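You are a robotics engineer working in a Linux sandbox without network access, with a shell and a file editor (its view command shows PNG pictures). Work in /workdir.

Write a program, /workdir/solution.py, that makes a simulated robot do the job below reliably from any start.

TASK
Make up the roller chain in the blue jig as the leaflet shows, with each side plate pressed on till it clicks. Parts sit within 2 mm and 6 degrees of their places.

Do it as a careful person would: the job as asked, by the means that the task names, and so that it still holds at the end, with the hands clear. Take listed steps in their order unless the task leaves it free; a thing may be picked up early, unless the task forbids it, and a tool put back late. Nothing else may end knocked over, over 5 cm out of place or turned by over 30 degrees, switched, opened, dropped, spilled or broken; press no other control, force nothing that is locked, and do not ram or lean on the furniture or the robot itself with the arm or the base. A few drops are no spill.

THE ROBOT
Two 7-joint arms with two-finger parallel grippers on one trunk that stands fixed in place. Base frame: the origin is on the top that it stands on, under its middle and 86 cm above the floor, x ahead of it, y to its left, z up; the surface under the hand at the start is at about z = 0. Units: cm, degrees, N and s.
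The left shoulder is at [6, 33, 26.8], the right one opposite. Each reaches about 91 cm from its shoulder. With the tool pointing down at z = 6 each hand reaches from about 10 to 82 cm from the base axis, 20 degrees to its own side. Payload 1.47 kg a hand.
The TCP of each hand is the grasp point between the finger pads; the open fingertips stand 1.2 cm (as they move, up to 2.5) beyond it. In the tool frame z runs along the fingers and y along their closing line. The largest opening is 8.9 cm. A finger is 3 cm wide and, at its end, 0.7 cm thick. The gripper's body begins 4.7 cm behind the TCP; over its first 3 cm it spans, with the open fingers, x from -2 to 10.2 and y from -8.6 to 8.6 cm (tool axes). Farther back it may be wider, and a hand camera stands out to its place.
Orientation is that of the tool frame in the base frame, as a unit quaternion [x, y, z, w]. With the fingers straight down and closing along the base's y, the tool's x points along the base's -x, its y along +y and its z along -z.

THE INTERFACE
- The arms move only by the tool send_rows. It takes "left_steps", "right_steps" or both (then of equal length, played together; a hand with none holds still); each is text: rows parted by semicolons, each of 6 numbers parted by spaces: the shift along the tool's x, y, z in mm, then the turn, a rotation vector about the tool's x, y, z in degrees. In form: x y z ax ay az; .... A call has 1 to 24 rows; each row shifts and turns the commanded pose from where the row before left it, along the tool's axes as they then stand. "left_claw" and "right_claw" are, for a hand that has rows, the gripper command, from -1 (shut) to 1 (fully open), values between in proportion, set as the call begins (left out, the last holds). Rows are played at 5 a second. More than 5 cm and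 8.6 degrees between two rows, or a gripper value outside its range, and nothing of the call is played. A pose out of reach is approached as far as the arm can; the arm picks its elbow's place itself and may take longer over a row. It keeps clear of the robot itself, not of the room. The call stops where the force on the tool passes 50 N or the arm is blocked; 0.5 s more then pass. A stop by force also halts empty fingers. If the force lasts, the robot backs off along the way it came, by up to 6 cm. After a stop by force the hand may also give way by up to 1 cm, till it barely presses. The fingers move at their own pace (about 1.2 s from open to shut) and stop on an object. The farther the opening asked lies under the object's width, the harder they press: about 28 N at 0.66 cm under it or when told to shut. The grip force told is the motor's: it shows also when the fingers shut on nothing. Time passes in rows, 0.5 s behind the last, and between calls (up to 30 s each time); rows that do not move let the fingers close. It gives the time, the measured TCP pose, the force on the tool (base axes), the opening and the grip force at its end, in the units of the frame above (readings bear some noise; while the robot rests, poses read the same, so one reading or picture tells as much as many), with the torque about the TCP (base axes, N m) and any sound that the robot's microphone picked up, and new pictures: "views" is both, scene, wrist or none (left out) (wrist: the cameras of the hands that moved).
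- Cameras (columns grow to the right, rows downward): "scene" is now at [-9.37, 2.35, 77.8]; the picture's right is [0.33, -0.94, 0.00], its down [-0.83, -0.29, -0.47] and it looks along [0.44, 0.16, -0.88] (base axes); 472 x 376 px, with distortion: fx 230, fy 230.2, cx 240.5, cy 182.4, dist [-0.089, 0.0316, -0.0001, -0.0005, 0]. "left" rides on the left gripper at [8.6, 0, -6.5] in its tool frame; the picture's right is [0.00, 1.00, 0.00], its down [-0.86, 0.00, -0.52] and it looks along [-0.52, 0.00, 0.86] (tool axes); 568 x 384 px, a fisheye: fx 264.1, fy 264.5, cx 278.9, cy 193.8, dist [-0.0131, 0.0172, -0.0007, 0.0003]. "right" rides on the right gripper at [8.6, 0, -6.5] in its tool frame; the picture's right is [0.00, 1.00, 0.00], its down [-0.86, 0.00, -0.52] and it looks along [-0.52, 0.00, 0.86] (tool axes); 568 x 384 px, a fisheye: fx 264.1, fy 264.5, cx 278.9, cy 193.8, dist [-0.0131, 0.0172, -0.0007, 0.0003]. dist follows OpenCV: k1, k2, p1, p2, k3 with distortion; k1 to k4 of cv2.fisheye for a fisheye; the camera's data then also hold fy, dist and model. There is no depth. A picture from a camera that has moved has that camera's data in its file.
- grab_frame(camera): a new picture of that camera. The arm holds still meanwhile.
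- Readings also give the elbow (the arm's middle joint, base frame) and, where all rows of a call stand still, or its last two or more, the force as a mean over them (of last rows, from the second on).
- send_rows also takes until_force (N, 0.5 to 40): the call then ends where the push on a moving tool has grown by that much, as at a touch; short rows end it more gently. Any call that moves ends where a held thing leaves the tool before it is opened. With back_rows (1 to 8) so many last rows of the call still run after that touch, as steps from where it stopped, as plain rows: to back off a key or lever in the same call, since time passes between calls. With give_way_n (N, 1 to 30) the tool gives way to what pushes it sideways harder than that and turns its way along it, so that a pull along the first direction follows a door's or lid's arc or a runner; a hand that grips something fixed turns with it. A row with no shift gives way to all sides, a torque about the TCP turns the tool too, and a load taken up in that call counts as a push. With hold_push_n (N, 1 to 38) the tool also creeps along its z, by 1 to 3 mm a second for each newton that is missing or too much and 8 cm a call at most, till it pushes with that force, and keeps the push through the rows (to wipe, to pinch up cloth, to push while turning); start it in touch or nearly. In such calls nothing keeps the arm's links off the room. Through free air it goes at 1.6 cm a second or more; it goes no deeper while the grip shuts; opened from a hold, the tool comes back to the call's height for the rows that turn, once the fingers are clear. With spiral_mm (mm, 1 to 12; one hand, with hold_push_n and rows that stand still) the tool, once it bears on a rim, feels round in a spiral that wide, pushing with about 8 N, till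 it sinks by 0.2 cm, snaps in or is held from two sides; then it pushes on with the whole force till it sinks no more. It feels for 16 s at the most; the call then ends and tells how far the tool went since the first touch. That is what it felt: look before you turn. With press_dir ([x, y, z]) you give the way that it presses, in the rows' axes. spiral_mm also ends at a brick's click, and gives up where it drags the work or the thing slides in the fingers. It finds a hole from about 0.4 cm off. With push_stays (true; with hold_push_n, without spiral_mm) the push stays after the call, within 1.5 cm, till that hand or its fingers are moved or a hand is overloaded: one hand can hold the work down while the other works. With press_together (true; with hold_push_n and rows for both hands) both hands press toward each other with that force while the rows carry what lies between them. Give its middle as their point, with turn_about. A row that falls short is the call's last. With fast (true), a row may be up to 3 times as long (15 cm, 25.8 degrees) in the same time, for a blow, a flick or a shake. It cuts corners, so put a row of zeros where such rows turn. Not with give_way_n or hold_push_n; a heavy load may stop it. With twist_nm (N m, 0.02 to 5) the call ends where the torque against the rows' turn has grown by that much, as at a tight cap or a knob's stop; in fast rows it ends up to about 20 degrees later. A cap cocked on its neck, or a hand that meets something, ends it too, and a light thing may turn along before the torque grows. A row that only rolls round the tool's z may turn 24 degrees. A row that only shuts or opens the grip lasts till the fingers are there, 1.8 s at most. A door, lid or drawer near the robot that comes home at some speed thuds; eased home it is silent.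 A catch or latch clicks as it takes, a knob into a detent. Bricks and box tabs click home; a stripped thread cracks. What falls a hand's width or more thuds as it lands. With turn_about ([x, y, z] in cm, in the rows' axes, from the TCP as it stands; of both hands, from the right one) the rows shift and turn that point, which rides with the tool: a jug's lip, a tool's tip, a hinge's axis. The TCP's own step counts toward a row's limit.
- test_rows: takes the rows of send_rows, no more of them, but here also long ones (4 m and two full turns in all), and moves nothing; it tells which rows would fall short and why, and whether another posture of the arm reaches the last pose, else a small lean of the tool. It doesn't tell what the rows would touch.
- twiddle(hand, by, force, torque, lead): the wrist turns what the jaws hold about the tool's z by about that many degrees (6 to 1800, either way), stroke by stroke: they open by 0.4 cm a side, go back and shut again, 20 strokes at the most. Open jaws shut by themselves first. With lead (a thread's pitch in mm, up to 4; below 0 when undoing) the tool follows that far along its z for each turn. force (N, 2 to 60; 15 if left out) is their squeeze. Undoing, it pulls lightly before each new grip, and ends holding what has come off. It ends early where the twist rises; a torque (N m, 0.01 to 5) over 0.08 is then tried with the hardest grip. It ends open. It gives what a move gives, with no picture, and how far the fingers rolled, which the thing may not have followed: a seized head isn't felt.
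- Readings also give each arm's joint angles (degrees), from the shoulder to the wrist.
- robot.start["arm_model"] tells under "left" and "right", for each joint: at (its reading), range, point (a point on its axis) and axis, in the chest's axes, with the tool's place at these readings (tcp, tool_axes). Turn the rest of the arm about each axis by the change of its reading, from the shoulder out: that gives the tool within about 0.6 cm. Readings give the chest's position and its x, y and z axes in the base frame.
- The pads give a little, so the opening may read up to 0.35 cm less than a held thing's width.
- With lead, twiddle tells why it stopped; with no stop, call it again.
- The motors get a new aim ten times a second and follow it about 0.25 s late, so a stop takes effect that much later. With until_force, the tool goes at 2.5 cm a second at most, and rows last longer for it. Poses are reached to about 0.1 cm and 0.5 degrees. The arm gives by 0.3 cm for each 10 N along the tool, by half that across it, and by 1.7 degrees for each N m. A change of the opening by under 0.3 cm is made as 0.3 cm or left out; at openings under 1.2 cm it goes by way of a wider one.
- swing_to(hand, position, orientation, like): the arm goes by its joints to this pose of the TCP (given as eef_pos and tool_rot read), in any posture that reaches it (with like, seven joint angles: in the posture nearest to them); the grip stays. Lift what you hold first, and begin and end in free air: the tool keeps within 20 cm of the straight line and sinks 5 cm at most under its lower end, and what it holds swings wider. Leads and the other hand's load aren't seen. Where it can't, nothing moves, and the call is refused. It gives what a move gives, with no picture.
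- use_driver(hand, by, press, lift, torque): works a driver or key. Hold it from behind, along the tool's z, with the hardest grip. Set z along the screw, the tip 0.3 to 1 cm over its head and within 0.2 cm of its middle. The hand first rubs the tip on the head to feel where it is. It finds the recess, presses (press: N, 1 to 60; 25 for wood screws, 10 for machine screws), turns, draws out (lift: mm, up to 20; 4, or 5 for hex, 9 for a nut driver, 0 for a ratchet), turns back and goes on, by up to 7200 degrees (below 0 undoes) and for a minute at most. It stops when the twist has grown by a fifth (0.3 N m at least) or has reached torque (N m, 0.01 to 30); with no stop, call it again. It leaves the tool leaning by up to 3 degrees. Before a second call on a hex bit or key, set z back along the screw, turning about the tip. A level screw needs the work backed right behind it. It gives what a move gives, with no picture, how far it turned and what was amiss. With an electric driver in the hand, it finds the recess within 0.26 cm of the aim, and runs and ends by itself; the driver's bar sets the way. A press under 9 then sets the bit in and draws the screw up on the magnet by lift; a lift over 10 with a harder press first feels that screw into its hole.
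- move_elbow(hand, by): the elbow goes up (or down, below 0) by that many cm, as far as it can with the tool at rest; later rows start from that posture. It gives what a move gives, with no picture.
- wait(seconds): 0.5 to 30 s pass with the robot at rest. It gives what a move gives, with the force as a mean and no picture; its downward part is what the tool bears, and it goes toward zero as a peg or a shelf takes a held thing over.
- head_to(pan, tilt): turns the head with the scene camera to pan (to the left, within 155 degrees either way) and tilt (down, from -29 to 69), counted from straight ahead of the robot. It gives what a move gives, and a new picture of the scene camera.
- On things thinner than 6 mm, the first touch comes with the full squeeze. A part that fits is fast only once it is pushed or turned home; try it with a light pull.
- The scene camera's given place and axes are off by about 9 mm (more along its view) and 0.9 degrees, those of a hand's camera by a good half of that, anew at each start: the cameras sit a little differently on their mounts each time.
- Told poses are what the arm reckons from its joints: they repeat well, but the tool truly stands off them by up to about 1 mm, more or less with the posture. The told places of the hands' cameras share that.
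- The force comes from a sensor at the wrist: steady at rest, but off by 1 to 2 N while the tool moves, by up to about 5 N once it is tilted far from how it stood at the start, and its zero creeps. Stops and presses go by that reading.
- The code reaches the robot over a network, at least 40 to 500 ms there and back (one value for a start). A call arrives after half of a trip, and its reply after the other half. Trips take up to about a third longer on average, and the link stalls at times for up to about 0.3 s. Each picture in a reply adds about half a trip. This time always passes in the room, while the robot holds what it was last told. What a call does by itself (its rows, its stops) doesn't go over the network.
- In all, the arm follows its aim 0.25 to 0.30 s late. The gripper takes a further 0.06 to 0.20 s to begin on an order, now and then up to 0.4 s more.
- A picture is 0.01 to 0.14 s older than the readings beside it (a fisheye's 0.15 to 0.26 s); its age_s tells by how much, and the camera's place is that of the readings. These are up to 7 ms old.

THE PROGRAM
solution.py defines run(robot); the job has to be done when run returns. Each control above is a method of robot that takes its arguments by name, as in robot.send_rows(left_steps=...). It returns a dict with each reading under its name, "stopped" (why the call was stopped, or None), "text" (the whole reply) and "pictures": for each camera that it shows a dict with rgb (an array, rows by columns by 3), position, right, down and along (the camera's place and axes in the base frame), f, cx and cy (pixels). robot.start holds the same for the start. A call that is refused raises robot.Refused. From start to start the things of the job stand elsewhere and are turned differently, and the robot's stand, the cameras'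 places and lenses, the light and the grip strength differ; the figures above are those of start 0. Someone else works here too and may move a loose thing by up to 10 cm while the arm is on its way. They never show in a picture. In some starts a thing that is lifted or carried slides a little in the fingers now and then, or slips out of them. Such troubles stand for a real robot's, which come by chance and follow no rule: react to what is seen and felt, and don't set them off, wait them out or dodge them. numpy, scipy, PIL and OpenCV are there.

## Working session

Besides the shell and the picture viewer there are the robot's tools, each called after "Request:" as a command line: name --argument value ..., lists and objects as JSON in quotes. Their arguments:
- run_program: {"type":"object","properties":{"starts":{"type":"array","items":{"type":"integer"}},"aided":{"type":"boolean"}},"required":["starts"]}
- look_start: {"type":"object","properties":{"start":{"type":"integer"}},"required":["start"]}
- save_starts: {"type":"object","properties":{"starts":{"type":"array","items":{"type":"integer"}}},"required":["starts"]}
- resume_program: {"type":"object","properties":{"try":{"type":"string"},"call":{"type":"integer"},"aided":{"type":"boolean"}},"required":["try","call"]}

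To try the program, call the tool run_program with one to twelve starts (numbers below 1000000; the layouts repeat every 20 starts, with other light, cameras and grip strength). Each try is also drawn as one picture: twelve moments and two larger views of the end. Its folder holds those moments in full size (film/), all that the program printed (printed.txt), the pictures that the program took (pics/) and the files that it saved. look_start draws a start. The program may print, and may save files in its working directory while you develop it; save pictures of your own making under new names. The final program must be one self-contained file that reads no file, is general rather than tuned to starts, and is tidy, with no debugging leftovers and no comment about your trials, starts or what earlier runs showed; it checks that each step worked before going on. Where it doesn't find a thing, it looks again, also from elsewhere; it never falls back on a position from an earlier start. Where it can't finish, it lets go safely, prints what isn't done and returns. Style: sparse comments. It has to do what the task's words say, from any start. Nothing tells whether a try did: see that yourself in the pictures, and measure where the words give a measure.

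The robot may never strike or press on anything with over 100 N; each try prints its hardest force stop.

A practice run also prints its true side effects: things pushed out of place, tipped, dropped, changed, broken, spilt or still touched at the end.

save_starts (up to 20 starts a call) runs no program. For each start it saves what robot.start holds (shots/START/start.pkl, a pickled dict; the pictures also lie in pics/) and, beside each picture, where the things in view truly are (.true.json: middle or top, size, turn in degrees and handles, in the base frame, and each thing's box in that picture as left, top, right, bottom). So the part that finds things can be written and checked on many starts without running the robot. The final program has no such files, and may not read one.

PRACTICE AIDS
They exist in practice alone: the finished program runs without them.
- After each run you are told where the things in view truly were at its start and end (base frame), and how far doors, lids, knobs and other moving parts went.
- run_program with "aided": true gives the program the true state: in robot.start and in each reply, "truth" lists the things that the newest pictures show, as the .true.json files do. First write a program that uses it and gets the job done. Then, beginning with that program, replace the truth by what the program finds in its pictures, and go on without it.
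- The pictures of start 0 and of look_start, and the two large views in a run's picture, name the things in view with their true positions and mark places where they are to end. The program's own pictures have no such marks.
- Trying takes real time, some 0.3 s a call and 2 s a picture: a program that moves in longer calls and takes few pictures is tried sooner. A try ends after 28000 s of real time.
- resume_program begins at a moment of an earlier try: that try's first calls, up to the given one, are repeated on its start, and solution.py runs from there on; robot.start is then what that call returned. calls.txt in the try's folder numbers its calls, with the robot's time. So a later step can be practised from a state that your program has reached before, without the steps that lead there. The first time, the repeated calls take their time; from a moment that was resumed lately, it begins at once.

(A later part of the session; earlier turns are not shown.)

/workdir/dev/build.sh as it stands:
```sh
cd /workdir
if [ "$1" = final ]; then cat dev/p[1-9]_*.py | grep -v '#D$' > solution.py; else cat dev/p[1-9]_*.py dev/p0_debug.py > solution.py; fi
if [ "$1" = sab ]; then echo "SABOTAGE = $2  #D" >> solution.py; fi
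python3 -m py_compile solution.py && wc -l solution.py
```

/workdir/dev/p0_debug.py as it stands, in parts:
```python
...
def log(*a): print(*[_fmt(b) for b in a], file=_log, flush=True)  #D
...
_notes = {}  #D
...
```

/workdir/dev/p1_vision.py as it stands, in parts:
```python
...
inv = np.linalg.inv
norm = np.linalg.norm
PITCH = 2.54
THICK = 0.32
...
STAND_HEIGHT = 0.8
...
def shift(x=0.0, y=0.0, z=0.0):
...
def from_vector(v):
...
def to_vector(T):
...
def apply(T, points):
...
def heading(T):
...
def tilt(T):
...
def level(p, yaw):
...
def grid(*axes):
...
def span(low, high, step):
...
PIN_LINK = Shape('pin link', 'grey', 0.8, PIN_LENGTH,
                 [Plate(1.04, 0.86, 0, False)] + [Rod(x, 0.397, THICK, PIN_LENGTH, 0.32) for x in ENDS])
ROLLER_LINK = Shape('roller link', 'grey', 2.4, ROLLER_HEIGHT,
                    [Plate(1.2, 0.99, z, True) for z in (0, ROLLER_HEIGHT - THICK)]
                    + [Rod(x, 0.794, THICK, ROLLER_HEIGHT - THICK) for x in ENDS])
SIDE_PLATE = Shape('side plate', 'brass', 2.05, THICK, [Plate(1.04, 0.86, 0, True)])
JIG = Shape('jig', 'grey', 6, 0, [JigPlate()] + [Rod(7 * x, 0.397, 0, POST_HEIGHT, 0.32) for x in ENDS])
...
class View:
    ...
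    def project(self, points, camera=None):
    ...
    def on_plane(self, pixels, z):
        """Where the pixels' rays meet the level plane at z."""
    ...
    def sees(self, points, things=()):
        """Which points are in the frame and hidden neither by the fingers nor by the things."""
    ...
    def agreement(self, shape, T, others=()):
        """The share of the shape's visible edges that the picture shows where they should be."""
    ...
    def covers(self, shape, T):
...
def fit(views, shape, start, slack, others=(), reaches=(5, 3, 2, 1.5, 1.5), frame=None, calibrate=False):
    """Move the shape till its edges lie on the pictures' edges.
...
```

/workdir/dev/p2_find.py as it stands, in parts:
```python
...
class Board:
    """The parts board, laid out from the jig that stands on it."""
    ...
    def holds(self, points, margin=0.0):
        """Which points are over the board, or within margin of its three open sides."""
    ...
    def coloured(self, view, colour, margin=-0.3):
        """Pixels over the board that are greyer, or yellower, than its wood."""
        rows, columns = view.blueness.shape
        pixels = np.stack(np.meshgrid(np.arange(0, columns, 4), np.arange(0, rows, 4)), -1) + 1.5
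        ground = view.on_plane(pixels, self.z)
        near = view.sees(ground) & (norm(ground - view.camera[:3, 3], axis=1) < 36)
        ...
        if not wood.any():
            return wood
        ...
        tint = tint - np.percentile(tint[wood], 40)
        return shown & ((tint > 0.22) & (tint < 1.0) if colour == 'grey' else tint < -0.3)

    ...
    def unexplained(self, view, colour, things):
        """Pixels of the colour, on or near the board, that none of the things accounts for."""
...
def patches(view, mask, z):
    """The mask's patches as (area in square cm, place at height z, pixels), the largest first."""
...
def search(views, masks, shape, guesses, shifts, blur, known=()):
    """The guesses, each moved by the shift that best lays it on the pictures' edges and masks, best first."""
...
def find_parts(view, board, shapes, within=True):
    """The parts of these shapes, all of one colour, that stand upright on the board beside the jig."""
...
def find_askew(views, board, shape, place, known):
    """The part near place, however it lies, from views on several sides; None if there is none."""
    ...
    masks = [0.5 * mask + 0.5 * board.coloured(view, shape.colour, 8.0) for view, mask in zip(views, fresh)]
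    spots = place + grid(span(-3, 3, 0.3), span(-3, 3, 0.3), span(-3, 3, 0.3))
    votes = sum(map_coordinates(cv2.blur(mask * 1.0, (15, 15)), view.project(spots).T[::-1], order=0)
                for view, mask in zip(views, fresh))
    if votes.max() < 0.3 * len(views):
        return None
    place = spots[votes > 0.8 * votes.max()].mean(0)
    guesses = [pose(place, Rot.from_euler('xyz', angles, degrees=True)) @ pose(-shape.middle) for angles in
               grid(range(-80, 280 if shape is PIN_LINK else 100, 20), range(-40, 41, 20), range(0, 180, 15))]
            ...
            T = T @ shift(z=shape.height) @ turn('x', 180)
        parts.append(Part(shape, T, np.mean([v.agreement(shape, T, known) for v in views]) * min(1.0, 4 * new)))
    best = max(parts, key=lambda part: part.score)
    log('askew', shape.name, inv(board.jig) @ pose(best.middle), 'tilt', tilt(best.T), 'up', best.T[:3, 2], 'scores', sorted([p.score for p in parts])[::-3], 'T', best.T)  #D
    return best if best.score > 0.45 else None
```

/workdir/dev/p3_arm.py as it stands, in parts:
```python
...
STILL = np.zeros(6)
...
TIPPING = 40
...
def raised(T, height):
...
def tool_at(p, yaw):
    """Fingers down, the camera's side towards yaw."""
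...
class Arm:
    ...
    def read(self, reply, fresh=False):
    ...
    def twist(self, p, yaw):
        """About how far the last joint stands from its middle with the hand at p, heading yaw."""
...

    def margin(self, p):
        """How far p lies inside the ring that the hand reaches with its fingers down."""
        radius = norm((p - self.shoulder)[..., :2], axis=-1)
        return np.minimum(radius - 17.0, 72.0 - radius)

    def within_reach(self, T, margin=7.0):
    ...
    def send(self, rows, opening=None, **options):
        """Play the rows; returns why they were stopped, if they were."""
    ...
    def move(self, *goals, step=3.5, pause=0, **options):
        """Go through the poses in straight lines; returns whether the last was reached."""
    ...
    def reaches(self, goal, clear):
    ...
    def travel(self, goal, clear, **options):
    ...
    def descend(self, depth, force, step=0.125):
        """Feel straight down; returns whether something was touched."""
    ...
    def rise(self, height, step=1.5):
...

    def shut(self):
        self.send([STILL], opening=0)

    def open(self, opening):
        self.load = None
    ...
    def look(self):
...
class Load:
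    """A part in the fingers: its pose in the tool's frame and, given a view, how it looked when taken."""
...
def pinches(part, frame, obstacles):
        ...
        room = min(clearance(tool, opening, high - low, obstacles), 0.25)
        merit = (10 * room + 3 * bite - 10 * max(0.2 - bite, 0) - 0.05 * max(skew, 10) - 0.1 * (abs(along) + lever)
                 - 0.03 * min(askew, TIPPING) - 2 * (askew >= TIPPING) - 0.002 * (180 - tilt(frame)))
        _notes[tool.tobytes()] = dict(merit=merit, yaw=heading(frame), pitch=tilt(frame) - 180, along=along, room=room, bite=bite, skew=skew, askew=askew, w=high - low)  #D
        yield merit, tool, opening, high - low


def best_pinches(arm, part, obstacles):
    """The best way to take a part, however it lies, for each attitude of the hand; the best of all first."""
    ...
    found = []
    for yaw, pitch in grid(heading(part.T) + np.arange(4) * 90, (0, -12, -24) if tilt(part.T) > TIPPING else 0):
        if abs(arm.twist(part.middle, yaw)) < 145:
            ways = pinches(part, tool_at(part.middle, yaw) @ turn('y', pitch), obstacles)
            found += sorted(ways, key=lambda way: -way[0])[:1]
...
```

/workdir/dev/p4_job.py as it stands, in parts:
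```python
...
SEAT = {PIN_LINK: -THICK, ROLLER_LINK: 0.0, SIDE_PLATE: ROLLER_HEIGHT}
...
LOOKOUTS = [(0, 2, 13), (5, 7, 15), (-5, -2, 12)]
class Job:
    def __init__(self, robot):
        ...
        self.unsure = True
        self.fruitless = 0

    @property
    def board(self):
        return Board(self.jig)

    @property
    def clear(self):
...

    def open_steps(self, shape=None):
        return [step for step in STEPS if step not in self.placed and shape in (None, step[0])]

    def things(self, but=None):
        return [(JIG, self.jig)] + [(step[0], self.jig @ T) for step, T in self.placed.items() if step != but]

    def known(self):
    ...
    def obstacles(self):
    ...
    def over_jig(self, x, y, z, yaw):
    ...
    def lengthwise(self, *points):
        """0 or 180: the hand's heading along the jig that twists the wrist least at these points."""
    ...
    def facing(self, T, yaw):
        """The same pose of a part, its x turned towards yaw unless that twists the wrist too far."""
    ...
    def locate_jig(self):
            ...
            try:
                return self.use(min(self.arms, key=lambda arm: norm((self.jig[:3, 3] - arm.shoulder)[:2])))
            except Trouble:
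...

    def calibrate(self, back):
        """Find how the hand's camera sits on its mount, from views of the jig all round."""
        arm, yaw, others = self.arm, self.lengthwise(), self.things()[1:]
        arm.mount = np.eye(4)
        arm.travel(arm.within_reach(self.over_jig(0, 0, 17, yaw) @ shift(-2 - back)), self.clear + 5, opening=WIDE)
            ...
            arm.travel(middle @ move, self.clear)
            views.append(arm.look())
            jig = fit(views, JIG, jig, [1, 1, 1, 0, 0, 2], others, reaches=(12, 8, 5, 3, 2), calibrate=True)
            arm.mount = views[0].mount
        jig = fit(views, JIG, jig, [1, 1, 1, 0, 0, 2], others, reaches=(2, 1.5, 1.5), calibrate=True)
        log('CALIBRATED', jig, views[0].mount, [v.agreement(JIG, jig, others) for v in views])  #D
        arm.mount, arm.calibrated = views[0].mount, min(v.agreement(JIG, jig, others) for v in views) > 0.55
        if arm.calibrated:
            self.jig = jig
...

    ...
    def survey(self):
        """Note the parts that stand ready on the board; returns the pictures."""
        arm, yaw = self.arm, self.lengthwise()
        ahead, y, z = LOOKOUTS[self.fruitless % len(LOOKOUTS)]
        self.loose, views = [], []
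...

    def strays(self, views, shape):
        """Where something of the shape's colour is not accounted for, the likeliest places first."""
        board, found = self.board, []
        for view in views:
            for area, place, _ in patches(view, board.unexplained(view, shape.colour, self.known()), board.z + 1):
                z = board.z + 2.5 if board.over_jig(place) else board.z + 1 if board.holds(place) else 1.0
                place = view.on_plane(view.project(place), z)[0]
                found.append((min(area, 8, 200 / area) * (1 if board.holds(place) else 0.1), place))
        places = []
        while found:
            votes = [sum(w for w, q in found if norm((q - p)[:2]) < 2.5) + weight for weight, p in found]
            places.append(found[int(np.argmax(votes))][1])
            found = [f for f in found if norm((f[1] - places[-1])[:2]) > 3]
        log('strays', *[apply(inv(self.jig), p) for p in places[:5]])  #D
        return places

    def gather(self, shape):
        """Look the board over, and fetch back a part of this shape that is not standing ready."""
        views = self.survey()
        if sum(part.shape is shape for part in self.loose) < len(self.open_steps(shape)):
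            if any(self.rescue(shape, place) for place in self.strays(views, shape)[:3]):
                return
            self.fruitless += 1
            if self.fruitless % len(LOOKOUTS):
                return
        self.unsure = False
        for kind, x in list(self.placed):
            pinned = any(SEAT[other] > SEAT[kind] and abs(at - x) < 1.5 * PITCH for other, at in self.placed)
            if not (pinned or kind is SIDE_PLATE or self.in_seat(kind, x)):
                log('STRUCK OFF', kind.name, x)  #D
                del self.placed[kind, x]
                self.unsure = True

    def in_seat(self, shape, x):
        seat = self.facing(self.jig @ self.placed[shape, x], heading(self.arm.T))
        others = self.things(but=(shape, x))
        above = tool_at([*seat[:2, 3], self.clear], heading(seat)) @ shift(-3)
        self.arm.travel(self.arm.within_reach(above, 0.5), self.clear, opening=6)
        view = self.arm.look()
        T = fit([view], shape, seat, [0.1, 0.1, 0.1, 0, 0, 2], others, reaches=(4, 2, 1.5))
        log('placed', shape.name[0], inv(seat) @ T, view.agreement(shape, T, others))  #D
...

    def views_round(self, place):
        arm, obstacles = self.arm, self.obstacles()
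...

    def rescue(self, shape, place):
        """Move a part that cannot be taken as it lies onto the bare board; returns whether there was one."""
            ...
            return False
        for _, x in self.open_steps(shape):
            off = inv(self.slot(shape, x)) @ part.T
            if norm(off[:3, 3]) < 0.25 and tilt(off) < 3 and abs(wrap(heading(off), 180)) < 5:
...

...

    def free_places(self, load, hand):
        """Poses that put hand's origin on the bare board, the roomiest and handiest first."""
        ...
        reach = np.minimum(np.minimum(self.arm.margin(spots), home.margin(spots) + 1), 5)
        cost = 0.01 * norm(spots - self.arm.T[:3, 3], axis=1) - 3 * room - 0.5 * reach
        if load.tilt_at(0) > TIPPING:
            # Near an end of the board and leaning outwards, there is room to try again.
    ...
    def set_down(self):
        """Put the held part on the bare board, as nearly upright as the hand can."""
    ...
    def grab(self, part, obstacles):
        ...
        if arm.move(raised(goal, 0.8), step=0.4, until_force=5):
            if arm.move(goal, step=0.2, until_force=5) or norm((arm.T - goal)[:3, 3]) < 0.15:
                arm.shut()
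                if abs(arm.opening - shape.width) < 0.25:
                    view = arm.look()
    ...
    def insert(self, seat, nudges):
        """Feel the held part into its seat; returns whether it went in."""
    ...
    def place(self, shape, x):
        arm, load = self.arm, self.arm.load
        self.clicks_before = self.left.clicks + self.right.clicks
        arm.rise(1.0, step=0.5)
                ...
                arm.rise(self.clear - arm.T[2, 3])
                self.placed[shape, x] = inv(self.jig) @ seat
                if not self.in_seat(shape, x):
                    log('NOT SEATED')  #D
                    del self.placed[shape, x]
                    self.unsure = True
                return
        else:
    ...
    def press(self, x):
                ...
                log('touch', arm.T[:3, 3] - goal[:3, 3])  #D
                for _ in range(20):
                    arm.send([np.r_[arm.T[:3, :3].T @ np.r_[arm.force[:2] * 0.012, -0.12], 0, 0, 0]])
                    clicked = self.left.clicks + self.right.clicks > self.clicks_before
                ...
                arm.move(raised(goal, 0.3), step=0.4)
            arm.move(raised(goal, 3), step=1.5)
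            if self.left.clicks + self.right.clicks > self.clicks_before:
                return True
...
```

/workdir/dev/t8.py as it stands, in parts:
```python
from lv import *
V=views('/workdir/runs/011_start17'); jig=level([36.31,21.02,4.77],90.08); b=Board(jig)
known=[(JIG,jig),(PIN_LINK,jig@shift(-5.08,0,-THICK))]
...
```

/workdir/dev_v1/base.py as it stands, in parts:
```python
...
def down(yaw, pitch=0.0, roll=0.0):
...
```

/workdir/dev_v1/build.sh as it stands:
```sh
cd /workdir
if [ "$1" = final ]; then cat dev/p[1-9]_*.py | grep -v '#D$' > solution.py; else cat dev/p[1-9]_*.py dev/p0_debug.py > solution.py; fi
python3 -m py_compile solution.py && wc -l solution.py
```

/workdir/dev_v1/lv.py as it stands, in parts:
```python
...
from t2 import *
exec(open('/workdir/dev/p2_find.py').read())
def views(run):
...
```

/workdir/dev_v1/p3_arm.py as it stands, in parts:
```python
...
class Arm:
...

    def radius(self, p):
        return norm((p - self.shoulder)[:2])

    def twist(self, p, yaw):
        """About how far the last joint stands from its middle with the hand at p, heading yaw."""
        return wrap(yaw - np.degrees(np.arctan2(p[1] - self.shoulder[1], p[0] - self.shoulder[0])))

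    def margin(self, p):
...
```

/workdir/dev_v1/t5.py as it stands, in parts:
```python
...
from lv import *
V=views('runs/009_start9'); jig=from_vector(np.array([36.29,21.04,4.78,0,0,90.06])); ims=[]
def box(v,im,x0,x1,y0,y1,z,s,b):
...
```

```bash
cd /workdir && awk '$0 ~ /t=|s:/ {print}' runs/011_start7/calls.txt | head -3; grep -n "" runs/011_start7/calls.txt | sed -n '1060,1075p' | cut -c1-200; sed -n '/view 204 /,/view 205 /p' runs/011_start7/log.txt | cut -c1-250 | head -40; grep -h "PRESS" runs/0{08,09,10,11}*/log.txt | awk '{print $NF, $(NF-1)}' | tr -d ']' | sort | awk '{printf "%s:%s ", substr($1,1,1), $2}'
```

```text
1060:1060 1579.5 s send_rows
1061:1061 1580.3 s send_rows
1062:1062 1581.1 s send_rows
1063:1063 1582.2 s wait
1064:1064 1582.3 s grab_frame
1065:1065 1585.4 s send_rows
1066:1066 1586.2 s send_rows
1067:1067 1587.0 s send_rows
1068:1068 1587.8 s send_rows
1069:1069 1589.9 s send_rows
1070:1070 1590.7 s send_rows
1071:1071 1591.5 s send_rows
1072:1072 1592.4 s send_rows
1073:1073 1593.2 s send_rows
1074:1074 1594.0 s send_rows
1075:1075 1594.8 s send_rows
  view 204 t=1582.2 in_seat right w 6.02 q 45 31 16 95 -10 54 -24
placed s [-0.01 0.02 0.09 -0.00 -0.00 -1.78] 0.78
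  NOTE t=1585.4 move [36.43 21.11 11.17] stops so far: 1, the hardest at 50 N
  NOTE t=1586.2 move [36.23 21.01 10.63] stops so far: 1, the hardest at 50 N
  NOTE t=1587.0 move [36.35 21.04 10.38] stops so far: 1, the hardest at 50 N
  NOTE t=1587.8 move [36.34 21.05 10.29] stops so far: 1, the hardest at 50 N
  NOTE t=1589.9 descend [36.31 21.11 9.87] stops so far: 1, the hardest at 50 N
touch [-0.00 0.03 0.21]
  NOTE t=1590.7 press [36.32 21.12 9.87] stops so far: 1, the hardest at 50 N
  NOTE t=1591.5 press [36.33 21.11 9.86] stops so far: 1, the hardest at 50 N
  NOTE t=1592.4 press [36.33 21.11 9.86] stops so far: 1, the hardest at 50 N
  NOTE t=1593.2 press [36.33 21.11 9.85] stops so far: 1, the hardest at 50 N
  NOTE t=1594.0 press [36.34 21.12 9.85] stops so far: 1, the hardest at 50 N
  NOTE t=1594.8 press [36.35 21.13 9.85] stops so far: 1, the hardest at 50 N
  NOTE t=1595.7 press [36.36 21.13 9.84] stops so far: 1, the hardest at 50 N
  NOTE t=1596.5 press [36.39 21.16 9.86] stops so far: 1, the hardest at 50 N
  NOTE t=1597.3 press [36.39 21.16 9.86] stops so far: 1, the hardest at 50 N
  NOTE t=1598.1 press [36.39 21.15 9.85] stops so far: 1, the hardest at 50 N
  NOTE t=1599.0 press [36.39 21.15 9.85] stops so far: 1, the hardest at 50 N
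  NOTE t=1599.8 press [36.39 21.15 9.85] stops so far: 1, the hardest at 50 N
  NOTE t=1600.6 press [36.39 21.15 9.85] stops so far: 1, the hardest at 50 N
  NOTE t=1601.4 press [36.40 21.15 9.84] stops so far: 1, the hardest at 50 N
  NOTE t=1602.2 press [36.40 21.15 9.84] stops so far: 1, the hardest at 50 N
  NOTE t=1603.0 press [36.40 21.15 9.84] stops so far: 1, the hardest at 50 N
  NOTE t=1603.9 press [36.40 21.15 9.83] stops so far: 1, the hardest at 50 N
  NOTE t=1604.7 press [36.39 21.14 9.83] stops so far: 1, the hardest at 50 N
  NOTE t=1605.5 press [36.39 21.14 9.83] stops so far: 1, the hardest at 50 N
  NOTE t=1606.3 press [36.40 21.15 9.83] stops so far: 1, the hardest at 50 N
PRESS [0.09 0.07 0.17] [-2.20 -4.00 29.50] False
  NOTE t=1607.3 move [36.40 21.16 9.84] stops so far: 1, the hardest at 50 N
  NOTE t=1608.3 move [36.17 20.48 10.77] stops so far: 1, the hardest at 50 N
  NOTE t=1609.4 move [35.97 21.17 11.20] stops so far: 1, the hardest at 50 N
  NOTE t=1610.2 move [35.99 21.06 10.59] stops so far: 1, the hardest at 50 N
  NOTE t=1611.0 move [35.97 21.09 10.49] stops so far: 1, the hardest at 50 N
  NOTE t=1611.8 move [35.97 21.06 10.24] stops so far: 1, the hardest at 50 N
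  NOTE t=1613.8 descend [36.06 21.13 9.87] stops so far: 1, the hardest at 50 N
touch [0.05 0.05 0.21]
  NOTE t=1614.6 press [36.02 21.12 9.87] stops so far: 1, the hardest at 50 N
  NOTE t=1615.4 press [36.03 21.13 9.86] stops so far: 1, the hardest at 50 N
  NOTE t=1616.2 press [36.03 21.15 9.86] stops so far: 1, the hardest at 50 N
1:15.90 1:16.20 1:17.00 1:17.30 1:17.50 1:17.90 1:18.10 1:18.20 1:19.20 1:19.30 1:19.60 1:19.70 1:19.80 1:19.80 1:20.20 1:20.20 1:20.50 1:21.40 1:21.40 1:21.50 1:21.90 1:22.10 1:23.40 1:25.20 1:25.80 1:26.30 1:26.30 1:27.40 1:27.80 1:28.40 1:28.90 1:28.90 1:29.30 1:29.40 1:30.10 1:30.50 1:30.90 F:28.70 F:29.50 F:29.50 T:18.30 T:19.50 T:21.10 T:21.30 T:24.20 T:25.10 T:25.30 T:27.80 T:29.50 
```

```bash
cd /workdir && cat > solution.py <<'E'
import numpy as np
def run(robot):
    for k in range(45):
        r = robot.send_rows(right_steps='0 0 1.2 0 0 0')
        print(k, r['right_eef_pos'], r['right_contact_force'], r.get('heard'), r['stopped'])
        if r['right_contact_force'][2] > 42 or r.get('heard'): break
    for k in range(k // 3 + 3):
        r = robot.send_rows(right_steps='0 0 -3.6 0 0 0')
        print('up', k, r['right_eef_pos'], r['right_contact_force'], r.get('heard'), r['stopped'])
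E
```

```text
(no output)
```

Request:
resume_program --try "011_start7" --call 1069

```text
start 7: the program ran to its end; ended at 1618 s after 34 calls; force stops 1, the hardest at 50 N; side effects: none; picture: runs/012_start7/film.png
truly, at the start (base frame, cm): pin link middle [40.8, 41.0, 4.9], turned -86.0 degrees; pin link middle [33.8, 42.2, 4.9], turned -96.0 degrees; pin link middle [26.8, 41.0, 4.9], turned -87.0 degrees; roller link middle [43.3, 1.0, 4.4], turned -93.0 degrees; roller link middle [37.3, -1.0, 4.4], turned -85.0 degrees; roller link middle [31.3, 1.0, 4.4], turned -88.0 degrees; roller link middle [25.3, -1.0, 4.4], turned -95.0 degrees; side plate middle [25.8, 29.5, 4.2], turned -90.0 degrees; side plate middle [25.8, 21.0, 4.2], turned -90.0 degrees; side plate middle [25.8, 12.5, 4.2], turned -90.0 degrees; wing nut middle [58.4, 32.1, 38.1], turned 102.0 degrees; bottom third sixteen-drawer parts cabinet drawer middle [61.3, 40.2, 38.9], slid to 0.0 (shut 0.0, open 12.5); bottom right sixteen-drawer parts cabinet drawer middle [61.3, 30.5, 38.9], slid to 0.0 (shut 0.0, open 12.5); bottom second sixteen-drawer parts cabinet drawer middle [61.3, 49.9, 38.9], slid to 0.0 (shut 0.0, open 12.5); chain leaflet middle [58.0, 18.0, 13.0], turned -90.0 degrees; chain jig middle [36.3, 21.0, 4.8], turned -90.0 degrees
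truly, at the end (base frame, cm): pin link middle [36.4, 16.0, 6.1], turned -91.0 degrees; pin link middle [36.4, 21.1, 6.1], turned -91.0 degrees; pin link middle [36.3, 26.2, 6.1], turned -90.0 degrees; roller link middle [36.3, 23.7, 5.9], turned -87.0 degrees; roller link middle [36.4, 18.6, 5.9], turned -89.0 degrees; roller link middle [36.4, 13.5, 5.9], turned -91.0 degrees; roller link middle [36.3, 28.8, 5.9], turned -90.0 degrees; side plate middle [25.8, 29.5, 4.2], turned -90.0 degrees; side plate middle [36.3, 21.1, 7.3], turned -91.0 degrees; side plate middle [36.4, 16.0, 7.2], turned -91.0 degrees; chain jig middle [36.4, 21.1, 4.8], turned -90.0 degrees; chain parts board middle [34.3, 21.0, 2.0], turned -90.0 degrees; chain leaflet middle [58.0, 18.0, 13.0], turned -90.0 degrees; plywood sample middle [30.0, 61.0, 0.6], turned 90.0 degrees; paint can lid middle [58.0, 60.0, 9.8], turned -90.0 degrees; bottom left sixteen-drawer parts cabinet drawer middle [61.3, 59.6, 38.9], slid to 0.0 (shut 0.0, open 12.5)
truly, parts that move: bottom third sixteen-drawer parts cabinet drawer slides from 0 (shut) to 125 (open) mm: 0 at the start, 0 to 0 on the way, 0 at the end; bottom right sixteen-drawer parts cabinet drawer slides from 0 (shut) to 125 (open) mm: 0 at the start, 0 to 0 on the way, 0 at the end; bottom second sixteen-drawer parts cabinet drawer slides from 0 (shut) to 125 (open) mm: 0 at the start, 0 to 0 on the way, 0 at the end; drill trigger slides from 0 (shut) to 8 (open) mm: -0 at the start, -0 to -0 on the way, -0 at the end; drill chuck turns from 0 (shut) to 360 (open) degrees: 0 at the start, 0 to 0 on the way, 0 at the end; nail slides from 0 (shut) to 36 (open) mm: 0 at the start, 0 to 0 on the way, 0 at the end; bottom left sixteen-drawer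 parts cabinet drawer slides from 0 (shut) to 125 (open) mm: 0 at the start, 0 to 0 on the way, 0 at the end
0 [36.32, 21.12, 9.87] [0.6, -1.0, 1.9] None None
1 [36.33, 21.12, 9.86] [0.2, -2.0, 3.7] None None
2 [36.32, 21.12, 9.86] [0.9, -1.8, 4.9] None None
3 [36.33, 21.13, 9.85] [0.1, -3.6, 8.0] None None
4 [36.34, 21.13, 9.85] [-0.1, -2.7, 8.9] None None
5 [36.35, 21.14, 9.85] [-0.6, -3.5, 10.3] None None
6 [36.36, 21.15, 9.84] [-1.1, -4.4, 11.9] None None
7 [36.41, 21.16, 9.86] [-1.3, -5.3, 13.6] None None
8 [36.42, 21.16, 9.86] [-2.0, -6.5, 15.0] None None
9 [36.44, 21.17, 9.85] [-3.1, -8.2, 18.3] None None
10 [36.45, 21.18, 9.85] [-3.9, -9.0, 19.9] None None
11 [36.45, 21.18, 9.85] [-3.0, -8.6, 20.4] None None
12 [36.45, 21.19, 9.84] [-3.7, -9.5, 22.1] None None
13 [36.46, 21.19, 9.84] [-4.0, -10.2, 23.6] None None
14 [36.46, 21.2, 9.84] [-4.5, -11.3, 25.0] None None
15 [36.46, 21.22, 9.83] [-5.6, -13.0, 28.3] None None
16 [36.46, 21.22, 9.82] [-6.0, -13.8, 29.9] None None
17 [36.47, 21.23, 9.82] [-6.6, -15.0, 31.4] None None
18 [36.47, 21.24, 9.82] [-7.2, -15.8, 33.1] None None
19 [36.48, 21.25, 9.81] [-7.6, -16.8, 34.7] None None
20 [36.48, 21.25, 9.81] [-8.1, -17.8, 36.3] None None
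21 [36.49, 21.26, 9.81] [-9.3, -19.6, 39.3] None None
22 [36.5, 21.26, 9.8] [-9.7, -20.7, 41.1] None None
23 [36.5, 21.26, 9.8] [-10.3, -21.6, 42.9] None None
up 0 [36.5, 21.26, 9.8] [-9.0, -19.0, 38.1] None None
up 1 [36.5, 21.26, 9.81] [-6.9, -15.5, 31.8] None None
up 2 [36.49, 21.26, 9.81] [-5.0, -11.7, 25.4] None None
up 3 [36.49, 21.25, 9.83] [-3.3, -9.0, 20.9] None None
up 4 [36.48, 21.25, 9.84] [-1.3, -5.4, 15.1] None None
up 5 [36.46, 21.24, 9.86] [0.3, -2.6, 9.4] None None
up 6 [36.44, 21.22, 9.87] [1.4, -0.1, 5.0] None None
up 7 [36.33, 21.04, 9.89] [0.7, -0.7, 1.3] None None
up 8 [36.31, 21.05, 10.18] [0.4, -0.7, -0.1] None None
up 9 [36.31, 21.06, 10.63] [0.5, -0.9, -0.1] None None
```

```bash
cd /workdir && cat > dev/t9.py <<'E'
from lv import *
import re
for run in ['010_start7','010_start8','011_start16','011_start17','011_start18','009_start0','009_start3','009_start5','009_start9','009_start10','009_start11','009_start12','009_start13','009_start14','009_start15']:
    R='/workdir/runs/'+run; L=open(R+'/log.txt').read()
    m=re.search(r'CALIB\w* \[([^]]*)\]',L); jig=from_vector(np.array(m.group(1).split(),float)); b=Board(jig)
    V=views(R); blue=[];grey=[];rol=[]
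    for i in range(3,9):
        v=V[i]; v.mount=V[12].mount
        rows,cols=v.blueness.shape
        tint=cv2.GaussianBlur(v.blueness,(0,0),1.0)
        def at(P):
            P=apply(jig,P); P=P[v.sees(P)]; return map_coordinates(tint,v.project(P).T[::-1],order=0)
        w=np.percentile(at(np.r_[grid(span(-14,14,.5),span(5,8,.5),-1.5),grid(span(-14,14,.5),span(-9,-5,.5),-1.5)]),40)
        blue+=list(at(grid(span(-11,11,.3),(-2.5,-2,2,2.5),0))-w); grey+=list(at(grid((-6,-5,-4,-1,0,1,4,5,6),(-.4,0,.4),-.32))-w)
    v=[V[i] for i in range(7,14) if V[i].by=='survey']
    for u in v:
        tint=cv2.GaussianBlur(u.blueness,(0,0),1.0)
        for p in find_parts(u,b,[PIN_LINK,ROLLER_LINK]):
            c=cv2.erode(u.covers(p.shape,p.T),np.ones((3,3),np.uint8))>0
            P=apply(jig,grid(span(-28,28,.5),span(-9,14,.5),-1.5)); P=P[u.sees(P)]
            w=np.percentile(map_coordinates(tint,u.project(P).T[::-1],order=0),40)
            rol+=list(tint[c]-w)
    print(run,'blue',np.percentile(blue,[1,5,20,50]).round(2),'floor',np.percentile(grey,[5,50,95]).round(2),'parts',np.percentile(rol,[20,50,95,99]).round(2) if rol else '')
E
python3 dev/t9.py
```

```text
010_start7 blue [0.85 0.92 1.02 1.12] floor [0.36 0.4  0.46] parts [0.32 0.39 0.46 0.46]
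010_start8 blue [0.85 0.89 1.   1.11] floor [0.36 0.4  0.46] parts [0.32 0.38 0.45 0.46]
011_start16 blue [0.86 0.89 1.02 1.11] floor [0.35 0.39 0.47] parts [0.31 0.37 0.45 0.46]
011_start17 blue [0.77 0.86 1.   1.1 ] floor [0.36 0.4  0.47] parts [0.32 0.38 0.45 0.46]
011_start18 blue [0.79 0.85 0.99 1.09] floor [0.37 0.4  0.5 ] parts [0.33 0.38 0.44 0.45]
009_start0 blue [0.82 0.93 1.06 1.16] floor [0.37 0.41 0.45] parts [0.33 0.39 0.47 0.47]
009_start3 blue [0.82 0.91 1.06 1.14] floor [0.38 0.41 0.45] parts [0.33 0.39 0.45 0.47]
009_start5 blue [0.86 0.93 1.08 1.15] floor [0.38 0.41 0.46] parts [0.33 0.39 0.46 0.47]
009_start9 blue [0.87 0.94 1.07 1.14] floor [0.37 0.4  0.47] parts [0.33 0.39 0.45 0.46]
009_start10 blue [0.88 0.95 1.08 1.15] floor [0.36 0.4  0.47] parts [0.31 0.38 0.45 0.46]
009_start11 blue [0.79 0.94 1.06 1.15] floor [0.37 0.41 0.48] parts [0.34 0.4  0.46 0.48]
009_start12 blue [0.81 0.93 1.05 1.14] floor [0.39 0.41 0.46] parts [0.32 0.38 0.45 0.46]
009_start13 blue [0.82 0.9  1.06 1.16] floor [0.37 0.42 0.44] parts [0.33 0.4  0.46 0.47]
009_start14 blue [0.87 0.93 1.07 1.14] floor [0.36 0.4  0.46] parts [0.32 0.38 0.45 0.46]
009_start15 blue [0.77 0.93 1.05 1.13] floor [0.37 0.41 0.48] parts [0.33 0.39 0.45 0.46]
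```

```bash
cd /workdir && cat > dev/ed.py <<'E'
def sub(path, old, new):
    s=open(path).read(); assert s.count(old)==1, (path, old, s.count(old)); open(path,'w').write(s.replace(old,new))
def between(path, start, end, new):
    s=open(path).read(); assert s.count(start)==1,(start,s.count(start)); i=s.index(start); j=s.index(end,i+1) if end else len(s); open(path,'w').write(s[:i]+new+s[j:])
A='/workdir/dev/p3_arm.py'; J='/workdir/dev/p4_job.py'; F='/workdir/dev/p2_find.py'; V='/workdir/dev/p1_vision.py'; D='/workdir/dev/p0_debug.py'
E
python3 - <<'E'
import sys; sys.path.insert(0,'dev')
from ed import *
sub(F,"(tint > 0.22) & (tint < 1.0)","(tint > 0.22) & (tint < 0.62)")
sub(F,"""    spots = place + grid(span(-3, 3, 0.3), span(-3, 3, 0.3), span(-3, 3, 0.3))
    votes = sum(map_coordinates(cv2.blur(mask * 1.0, (15, 15)), view.project(spots).T[::-1], order=0)
                for view, mask in zip(views, fresh))
    if votes.max() < 0.3 * len(views):
        return None
    place = spots[votes > 0.8 * votes.max()].mean(0)
""","""    spots = place + grid(span(-7, 7, 0.3), span(-7, 7, 0.3), span(-3, 3.6, 0.3))
    votes = np.mean([map_coordinates(cv2.blur(mask * 1.0, (15, 15)), view.project(spots).T[::-1], order=0).clip(0) ** 0.5
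                     for view, mask in zip(views, fresh)], 0)
    peak = (votes * np.exp(-(norm(spots - place, axis=1) / 14) ** 2)).argmax()
    log('votes', votes[peak], apply(inv(board.jig), spots[peak]))  #D
    if votes[peak] < 0.4:
        return None
    place = spots[(votes > 0.85 * votes[peak]) & (norm(spots - spots[peak], axis=1) < 4)].mean(0)
""")
sub(F,"return best if best.score > 0.45 else None","return best if best.score > 0.55 else None")
E
cat > dev/t10.py <<'E'
from lv import *
import time
def log(*a): print('   ',*[(np.round(to_vector(b)[:3],2) if getattr(b,'shape',())==(4,4) else np.round(b,2)) if not isinstance(b,str) else b for b in a][:9])
P=lambda x:(PIN_LINK,shift(x*PITCH,0,-THICK)); R=lambda x:(ROLLER_LINK,shift(x*PITCH,0,0))
cases=[('011_start17',67,[36.31,21.02,4.77,90.08],PIN_LINK,(7.77,3.04,1),[P(-2)],'3.2 -.1 1.7'),
('011_start17',73,[36.45,21.42,4.77,90.0],PIN_LINK,(5,0,1),[P(-2)],'3.2 -.1 1.7'),
('011_start7',91,[36.42,21.03,4.63,89.97],ROLLER_LINK,(-2.08,-1.68,1),[P(-2),P(0),P(2),R(-3)],'-3.7 -.3 4.06'),
('011_start7',94,[36.42,21.03,4.63,89.97],ROLLER_LINK,(-9,0,1),[P(-2),P(0),P(2),R(-3)],'-3.7 -.3 4.06'),
('011_start7',109,[36.27,21.03,4.69,90.01],ROLLER_LINK,(-3.98,-3.15,-.5),[P(-2),P(0),P(2),R(-3)],'-3.7 -.3 4.06'),
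('011_start16',42,[36.3,21,4.8,90.08],PIN_LINK,(-10,0,1),[P(-2)],'none'),
('011_start16',79,[36.3,21,4.8,90.08],ROLLER_LINK,(-3.9,-7.9,-.5),[P(-2),P(0),P(2),R(-3)],'-4 -7.75 -.36'),
]
for run,i,j,shape,place,placed,truth in cases:
    V=views('/workdir/runs/'+run); vs=[V[k] for k in range(i,i+3)]; jig=level(j[:3],j[3]); t=time.time()
    print(run,i,truth)
    r=find_askew(vs,Board(jig),shape,apply(jig,np.array(place,float)),[(JIG,jig)]+[(s,jig@T) for s,T in placed]); print('    ->',r and round(r.score,2),'%.0fs'%(time.time()-t))
E
python3 dev/t10.py
```

```text
011_start17 67 3.2 -.1 1.7Traceback (most recent call last):
  File "/workdir/dev/t10.py", line 16, in <module>
    r=find_askew(vs,Board(jig),shape,apply(jig,np.array(place,float)),[(JIG,jig)]+[(s,jig@T) for s,T in placed]); print('    ->',r and round(r.score,2),'%.0fs'%(time.time()-t))
  File "<string>", line 203, in find_askew
NameError: name 'log' is not defined
```

```bash
cd /workdir && sed -i 's/^import time$/import time, lv/; s/^P=lambda x/lv.log=log\nP=lambda x/' dev/t10.py && python3 dev/t10.py; grep -n "tint < 0.62\|best.score > 0.55" dev/p2_find.py
```

```text
011_start17 67 3.2 -.1 1.7
    votes 0.57 [ 4.04 -0.38  2.8 ]
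    askew pin link [ 2.77 -0.03  1.65] tilt 0.33 up [ 0.   -0.01  1.  ] scores [0.42 0.21 0.14 0.1  0.08 0.06]
    -> None 18s
011_start17 73 3.2 -.1 1.7
    votes 0.62 [ 2.47 -1.04  0.7 ]
    askew pin link [2.8  0.   1.66] tilt 0.16 up [ 0. -0.  1.] scores [0.46 0.21 0.15 0.12 0.09 0.04]
    -> None 18s
011_start7 91 -3.7 -.3 4.06
    votes 0.89 [-3.12 -1.23  4.  ]
    askew roller link [-3.68 -0.23  4.06] tilt 0.66 up [-0.01  0.01  1.  ] scores [0.77 0.68 0.31 0.28 0.26 0.24]
    -> 0.77 13s
011_start7 94 -3.7 -.3 4.06
    votes 0.64 [-4.38 -1.34  2.5 ]
    askew roller link [-4.18 -1.    2.02] tilt 56.46 up [ 0.82 -0.14  0.55] scores [0.26 0.18 0.17 0.15 0.14 0.12]
    -> None 11s
011_start7 109 -3.7 -.3 4.06
    votes 0.91 [-2.64  0.28  3.1 ]
    askew roller link [-3.69 -0.27  4.05] tilt 0.34 up [-0.01 -0.    1.  ] scores [0.84 0.83 0.43 0.34 0.28 0.24]
    -> 0.84 13s
011_start16 42 none
    votes 0.52 [-17.    -1.03   4.3 ]
    askew pin link [-18.51  -0.31   5.49] tilt 142.13 up [-0.61 -0.   -0.79] scores [0.27 0.26 0.24 0.23 0.22 0.17]
    -> None 19s
011_start16 79 -4 -7.75 -.36
    votes 1.0 [-2.86 -7.75 -0.2 ]
    askew roller link [-3.99 -7.7  -0.34] tilt 89.12 up [0.98 0.19 0.02] scores [0.81 0.68 0.61 0.47 0.39 0.33]
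    -> 0.81 13s
79:        return shown & ((tint > 0.22) & (tint < 0.62) if colour == 'grey' else tint < -0.3)
219:    return best if best.score > 0.55 else None
```

```bash
cd /workdir && sed -i 's/min(1.0, 4 \* new)/min(1.0, 8 * new)/' dev/p2_find.py && python3 dev/t10.py | grep -v votes
```

```text
011_start17 67 3.2 -.1 1.7
    askew pin link [ 2.77 -0.03  1.65] tilt 0.33 up [ 0.   -0.01  1.  ] scores [0.76 0.42 0.29 0.2  0.15 0.13]
    -> 0.76 18s
011_start17 73 3.2 -.1 1.7
    askew pin link [2.8  0.   1.66] tilt 0.16 up [ 0. -0.  1.] scores [0.8  0.43 0.3  0.24 0.19 0.08]
    -> 0.8 18s
011_start7 91 -3.7 -.3 4.06
    askew roller link [-3.68 -0.23  4.06] tilt 0.66 up [-0.01  0.01  1.  ] scores [0.77 0.68 0.31 0.28 0.26 0.24]
    -> 0.77 13s
011_start7 94 -3.7 -.3 4.06
    askew roller link [-5.5  -0.19  3.52] tilt 42.0 up [-0.49 -0.46  0.74] scores [0.33 0.29 0.28 0.27 0.26 0.24]
    -> None 11s
011_start7 109 -3.7 -.3 4.06
    askew roller link [-3.69 -0.27  4.05] tilt 0.34 up [-0.01 -0.    1.  ] scores [0.84 0.83 0.43 0.34 0.28 0.24]
    -> 0.84 13s
011_start16 42 none
    askew pin link [-18.51  -0.31   5.49] tilt 142.13 up [-0.61 -0.   -0.79] scores [0.27 0.26 0.25 0.23 0.22 0.17]
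    -> None 19s
011_start16 79 -4 -7.75 -.36
    askew roller link [-3.99 -7.7  -0.34] tilt 89.12 up [0.98 0.19 0.02] scores [0.81 0.68 0.61 0.47 0.39 0.33]
    -> 0.81 12s
```

```bash
cd /workdir && python3 - <<'E'
import sys; sys.path.insert(0,'dev')
from ed import *
# --- pinches
sub(A,"""        merit = (10 * room + 3 * bite - 10 * max(0.2 - bite, 0) - 0.05 * max(skew, 10) - 0.1 * (abs(along) + lever)
                 - 0.03 * min(askew, TIPPING) - 2 * (askew >= TIPPING) - 0.002 * (180 - tilt(frame)))
""","""        merit = (10 * room + 3 * bite - 10 * max(0.2 - bite, 0) - 0.05 * max(skew, 10) - 0.1 * (abs(along) + lever)
                 - 0.13 * min(askew, TIPPING) - 0.01 * (180 - tilt(frame)))
""")
sub(A,"        yield merit, tool, opening, high - low\n","        if room > -0.05 and bite > 0.05:\n            yield merit, tool, opening, high - low\n")
sub(A,"""    for yaw, pitch in grid(heading(part.T) + np.arange(4) * 90, (0, -12, -24) if tilt(part.T) > TIPPING else 0):
        if abs(arm.twist(part.middle, yaw)) < 145:
""","""    for yaw, pitch in grid(heading(part.T) + np.arange(4) * 90, (12, 0, -12, -24)):
        if abs(arm.twist(part.middle, yaw)) < 170:
""")
sub(A,"""    def shut(self):
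        self.send([STILL], opening=0)

""","""    def close_on(self, goal, low):
        \"\"\"Ease the fingers round a part, if it lies low till they touch the ground, and shut them.\"\"\"
        self.move(goal, step=0.25, until_force=5)
        if norm((self.T - goal)[:3, 3]) > 0.3:
            return False
        if low:
            self.descend(0.35, 2.5, step=0.05)
        self.send([STILL], opening=0)
        return True

""")
# --- survey refits the jig
sub(J,"""            views.append(arm.look())
            for shapes in ([PIN_LINK, ROLLER_LINK], [SIDE_PLATE]):
                for part in find_parts(views[-1], self.board, shapes):
""","""            views.append(arm.look())
        jig = fit(views, JIG, self.jig, [1, 1, 0, 0, 0, 1], others, reaches=(10, 7, 4, 2, 1.5))
        self.jig = max((self.jig, jig), key=lambda T: sum(view.agreement(JIG, T, others) for view in views))
        for view in views:
            for shapes in ([PIN_LINK, ROLLER_LINK], [SIDE_PLATE]):
                for part in find_parts(view, self.board, shapes):
""")
sub(J,"""        arm, yaw = self.arm, self.lengthwise()
        ahead, y, z""","""        arm, yaw, others = self.arm, self.lengthwise(), self.things()[1:]
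        ahead, y, z""")
between(J,"    def strays(self","    def views_round(self",'''    def strays(self, views, shape):
        """Where something of the shape's colour is not accounted for, the likeliest places first."""
        board = self.board
        # Steel hardly shows against the jig's pockets, so the jig is always worth a closer look.
        found = [(0.5, apply(self.jig, np.array([x, 0, 1.0]))) for x in (-5, 5)]
        for view in views:
            for area, place, _ in patches(view, board.unexplained(view, shape.colour, self.known()), board.z + 1):
                z = board.z + 2.5 if board.over_jig(place) else board.z + 1 if board.holds(place) else 1.0
                place = view.on_plane(view.project(place), z)[0]
                if min(arm.radius(place) for arm in self.arms) > 13:
                    found.append((min(area, 8, 200 / area) * (1 if board.holds(place) else 0.05), place))
        places = []
        while found:
            votes = [sum(w for w, q in found if norm((q - p)[:2]) < 2.5) + weight for weight, p in found]
            places.append(found[int(np.argmax(votes))][1])
            found = [f for f in found if norm((f[1] - places[-1])[:2]) > 3]
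        log('strays', *[apply(inv(self.jig), p) for p in places[:5]])  #D
        return places

    def lacks(self, shape):
        return sum(part.shape is shape for part in self.loose) < len(self.open_steps(shape))

    def gather(self, shape):
        """Look the board over, and fetch back a part of this shape that is not standing ready."""
        views = self.survey()
        for step in self.open_steps(shape):
            if self.lacks(shape):
                log('ADOPT?', step[1])  #D
                self.confirm(step, shift(step[1], 0, SEAT[shape]))
        if self.lacks(shape):
            if any(self.rescue(shape, place) for place in self.strays(views, shape)[:4]):
                return
            self.fruitless += 1
            if self.fruitless % len(LOOKOUTS):
                return
        self.unsure = False
        for (kind, x), seat in list(self.placed.items()):
            pinned = any(SEAT[other] > SEAT[kind] and abs(at - x) < 1.5 * PITCH for other, at in self.placed)
            if not (pinned or kind is SIDE_PLATE or self.confirm((kind, x), seat)):
                log('STRUCK OFF', kind.name, x)  #D
                self.unsure = True

    def confirm(self, step, seat):
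        """Count the step as done if, and only if, its part is seen at seat (in the jig's frame)."""
        self.placed.pop(step, None)
        arm, shape, others = self.arm, step[0], self.things()
        expected = self.facing(self.jig @ seat, heading(arm.T))
        above = tool_at([*expected[:2, 3], self.clear + 1.5], heading(expected)) @ shift(-1.5)
        arm.travel(arm.within_reach(above, 0.5), self.clear + 1.5, opening=6)
        view = arm.look()
        T = fit([view], shape, expected, [0.1, 0.1, 0.1, 0, 0, 2], others, reaches=(4, 2, 1.5))
        log('placed', shape.name[0], inv(expected) @ T, view.agreement(shape, T, others))  #D
        if view.agreement(shape, T, others) > 0.55 and norm((T - expected)[:3, 3]) < 0.3:
            self.placed[step] = seat
        return step in self.placed

''')
sub(J,"""    def things(self, but=None):
        return [(JIG, self.jig)] + [(step[0], self.jig @ T) for step, T in self.placed.items() if step != but]
""","""    def things(self, but=None):
        return [(JIG, self.jig)] + [(step[0], self.jig @ T) for step, T in self.placed.items() if step != but]
""")
sub(J,"""                self.placed[shape, x] = inv(self.jig) @ seat
                if not self.in_seat(shape, x):
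                    log('NOT SEATED')  #D
                    del self.placed[shape, x]
                    self.unsure = True
""","""                if not self.confirm((shape, x), inv(self.jig) @ seat):
                    log('NOT SEATED')  #D
                    self.unsure = True
""")
between(J,"        for _, x in self.open_steps(shape):\n            off =","    def free_places(self",'''        ways = [way for way in best_pinches(arm, part, self.obstacles()) if arm.reaches(way[0], self.clear + 2.5)]
        if ways:
            way = ways[self.fumbles % len(ways)]
            log('pinch', len(ways), *['%s %.2f' % kv for kv in _notes[way[0].tobytes()].items()])  #D
            self.fumbles += 1
            self.pinch(part, *way)
        return bool(ways)

    def pinch(self, part, tool, opening, width):
        arm, back = self.arm, tool @ shift(z=-5)
        if not arm.travel(back, self.clear + 2.5, opening=opening):
            return
        if arm.close_on(tool, part.shape is SIDE_PLATE):
            log('pinched', arm.opening, arm.T[:3, 3] - tool[:3, 3])  #D
            if arm.opening > max(0.2, width - 2.5):
                arm.load, self.fumbles = Load(part.shape, arm.T, part.T), 0
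                arm.rise(1.0, step=0.4)
                return self.set_down()
            arm.open(opening)
        arm.move(back, step=1.5)

''')
sub(J,"        self.fruitless = 0\n","        self.fruitless = 0\n        self.fumbles = 0\n")
sub(J,"""            if arm.move(goal, step=0.2, until_force=5) or norm((arm.T - goal)[:3, 3]) < 0.15:
                arm.shut()
                if abs""","""            if arm.close_on(goal, shape is SIDE_PLATE and part.T[2, 3] < self.board.z + STAND_HEIGHT / 2):
                if abs""")
sub(J,"- 3 * room - 0.5 * reach\n","- 3 * room - 0.5 * reach + 0.3 * (local[:, 1] < -5)\n")
between(J,"                for _ in range(20):\n","            arm.move(raised(goal, 3), step=1.5)",'''                pushed = np.zeros(6)
                while norm(pushed) < 5 and arm.force[2] < (12 if self.clicks > self.clicks_before else 43):
                    # The arm gives sideways under load, so each step also yields to the side force.
                    row = np.r_[arm.T[:3, :3].T @ np.r_[arm.force[:2] * 0.018, -0.12], 0, 0, 0]
                    pushed += row
                    if arm.send([row]):
                        break
                log('PRESS', arm.T[:3, 3] - goal[:3, 3], arm.force, self.clicks > self.clicks_before, pushed[:3])  #D
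                arm.send([-pushed / 4] * 4)
''')
sub(J,"            if self.left.clicks + self.right.clicks > self.clicks_before:","            if self.clicks > self.clicks_before:")
sub(J,"self.clicks_before = self.left.clicks + self.right.clicks","self.clicks_before = self.clicks")
sub(J,"""    def open_steps(self""","""    @property
    def clicks(self):
        return self.left.clicks + self.right.clicks

    def open_steps(self""")
sub(A,"""    def margin(self, p):
        \"\"\"How far p lies inside the ring that the hand reaches with its fingers down.\"\"\"
        radius = norm((p - self.shoulder)[..., :2], axis=-1)
        return np.minimum(radius - 17.0, 72.0 - radius)
""","""    def radius(self, p):
        return norm((p - self.shoulder)[..., :2], axis=-1)

    def margin(self, p):
        \"\"\"How far p lies inside the ring that the hand reaches with its fingers down.\"\"\"
        return np.minimum(self.radius(p) - 17.0, 72.0 - self.radius(p))
""")
sub(J,"key=lambda arm: norm((self.jig[:3, 3] - arm.shoulder)[:2])))","key=lambda arm: arm.radius(self.jig[:3, 3])))")
E
sh dev/build.sh && python3 dev/t7.py | cut -c1-130 | awk 'NR<=24'; grep -n "in_seat\|\.shut()" solution.py
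```

```text
1437 solution.py
pin link 26 2 up [ 0.   1.  -0.2] 2.3s
     merit -0.22 yaw 90.00 pitch -24.00 along -1.80 room 0.25 bite 0.54 skew 0.00 askew 25.00 w 4.61
     merit -1.33 yaw 90.00 pitch -12.00 along -1.80 room 0.25 bite 0.60 skew 0.00 askew 36.00 w 4.61
     merit -1.60 yaw -90.00 pitch 0.00 along 0.60 room 0.25 bite 0.60 skew 0.00 askew 103.00 w 4.61
pin link -26 2 up [ 0.  -1.  -0.2] 2.5s
     merit -0.22 yaw -90.00 pitch -24.00 along -1.80 room 0.25 bite 0.54 skew 0.00 askew 25.00 w 4.61
     merit -1.33 yaw -90.00 pitch -12.00 along -1.80 room 0.25 bite 0.60 skew 0.00 askew 36.00 w 4.61
     merit -1.60 yaw 90.00 pitch 0.00 along 0.60 room 0.25 bite 0.60 skew 0.00 askew 103.00 w 4.61
pin link 0 -8 up [ 1.  -0.  -0.2] 4.3s
     merit -1.60 yaw 180.00 pitch 0.00 along 0.60 room 0.25 bite 0.60 skew 0.00 askew 103.00 w 4.61
     merit -1.71 yaw -0.00 pitch -12.00 along -0.60 room 0.25 bite 0.60 skew 0.00 askew 115.00 w 4.61
     merit -1.71 yaw 180.00 pitch -12.00 along 0.60 room 0.25 bite 0.60 skew 0.00 askew 115.00 w 4.61
pin link 0 -8 up [-1.   0.  -0.2] 4.3s
     merit -0.20 yaw 180.00 pitch -24.00 along -1.80 room 0.25 bite 0.54 skew 0.00 askew 25.00 w 4.61
     merit -1.33 yaw 180.00 pitch -12.00 along -1.80 room 0.25 bite 0.60 skew 0.00 askew 36.00 w 4.61
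     merit -1.60 yaw 180.00 pitch 0.00 along -0.60 room 0.25 bite 0.60 skew 0.00 askew 103.00 w 4.61
pin link 15 3 up [ 0.7  0.6 -0.2] 3.6s
     merit -2.07 yaw -50.00 pitch 0.00 along -0.00 room 0.25 bite 0.38 skew 2.81 askew 103.00 w 0.40
     merit -2.07 yaw 130.00 pitch -0.00 along -0.00 room 0.25 bite 0.38 skew 2.81 askew 103.00 w 0.40
     merit -2.18 yaw 40.00 pitch -24.00 along -1.20 room 0.25 bite 0.13 skew 0.00 askew 25.00 w 3.86
pin link -15 3 up [-0.6  0.7 -0.2] 2.7s
     merit -2.07 yaw -140.00 pitch 0.00 along -0.00 room 0.25 bite 0.38 skew 2.81 askew 103.00 w 0.40
     merit -2.07 yaw 40.00 pitch -0.00 along -0.00 room 0.25 bite 0.38 skew 2.81 askew 103.00 w 0.40
     merit -2.24 yaw -50.00 pitch -24.00 along 0.60 room 0.25 bite 0.46 skew 0.00 askew 127.00 w 4.61
```

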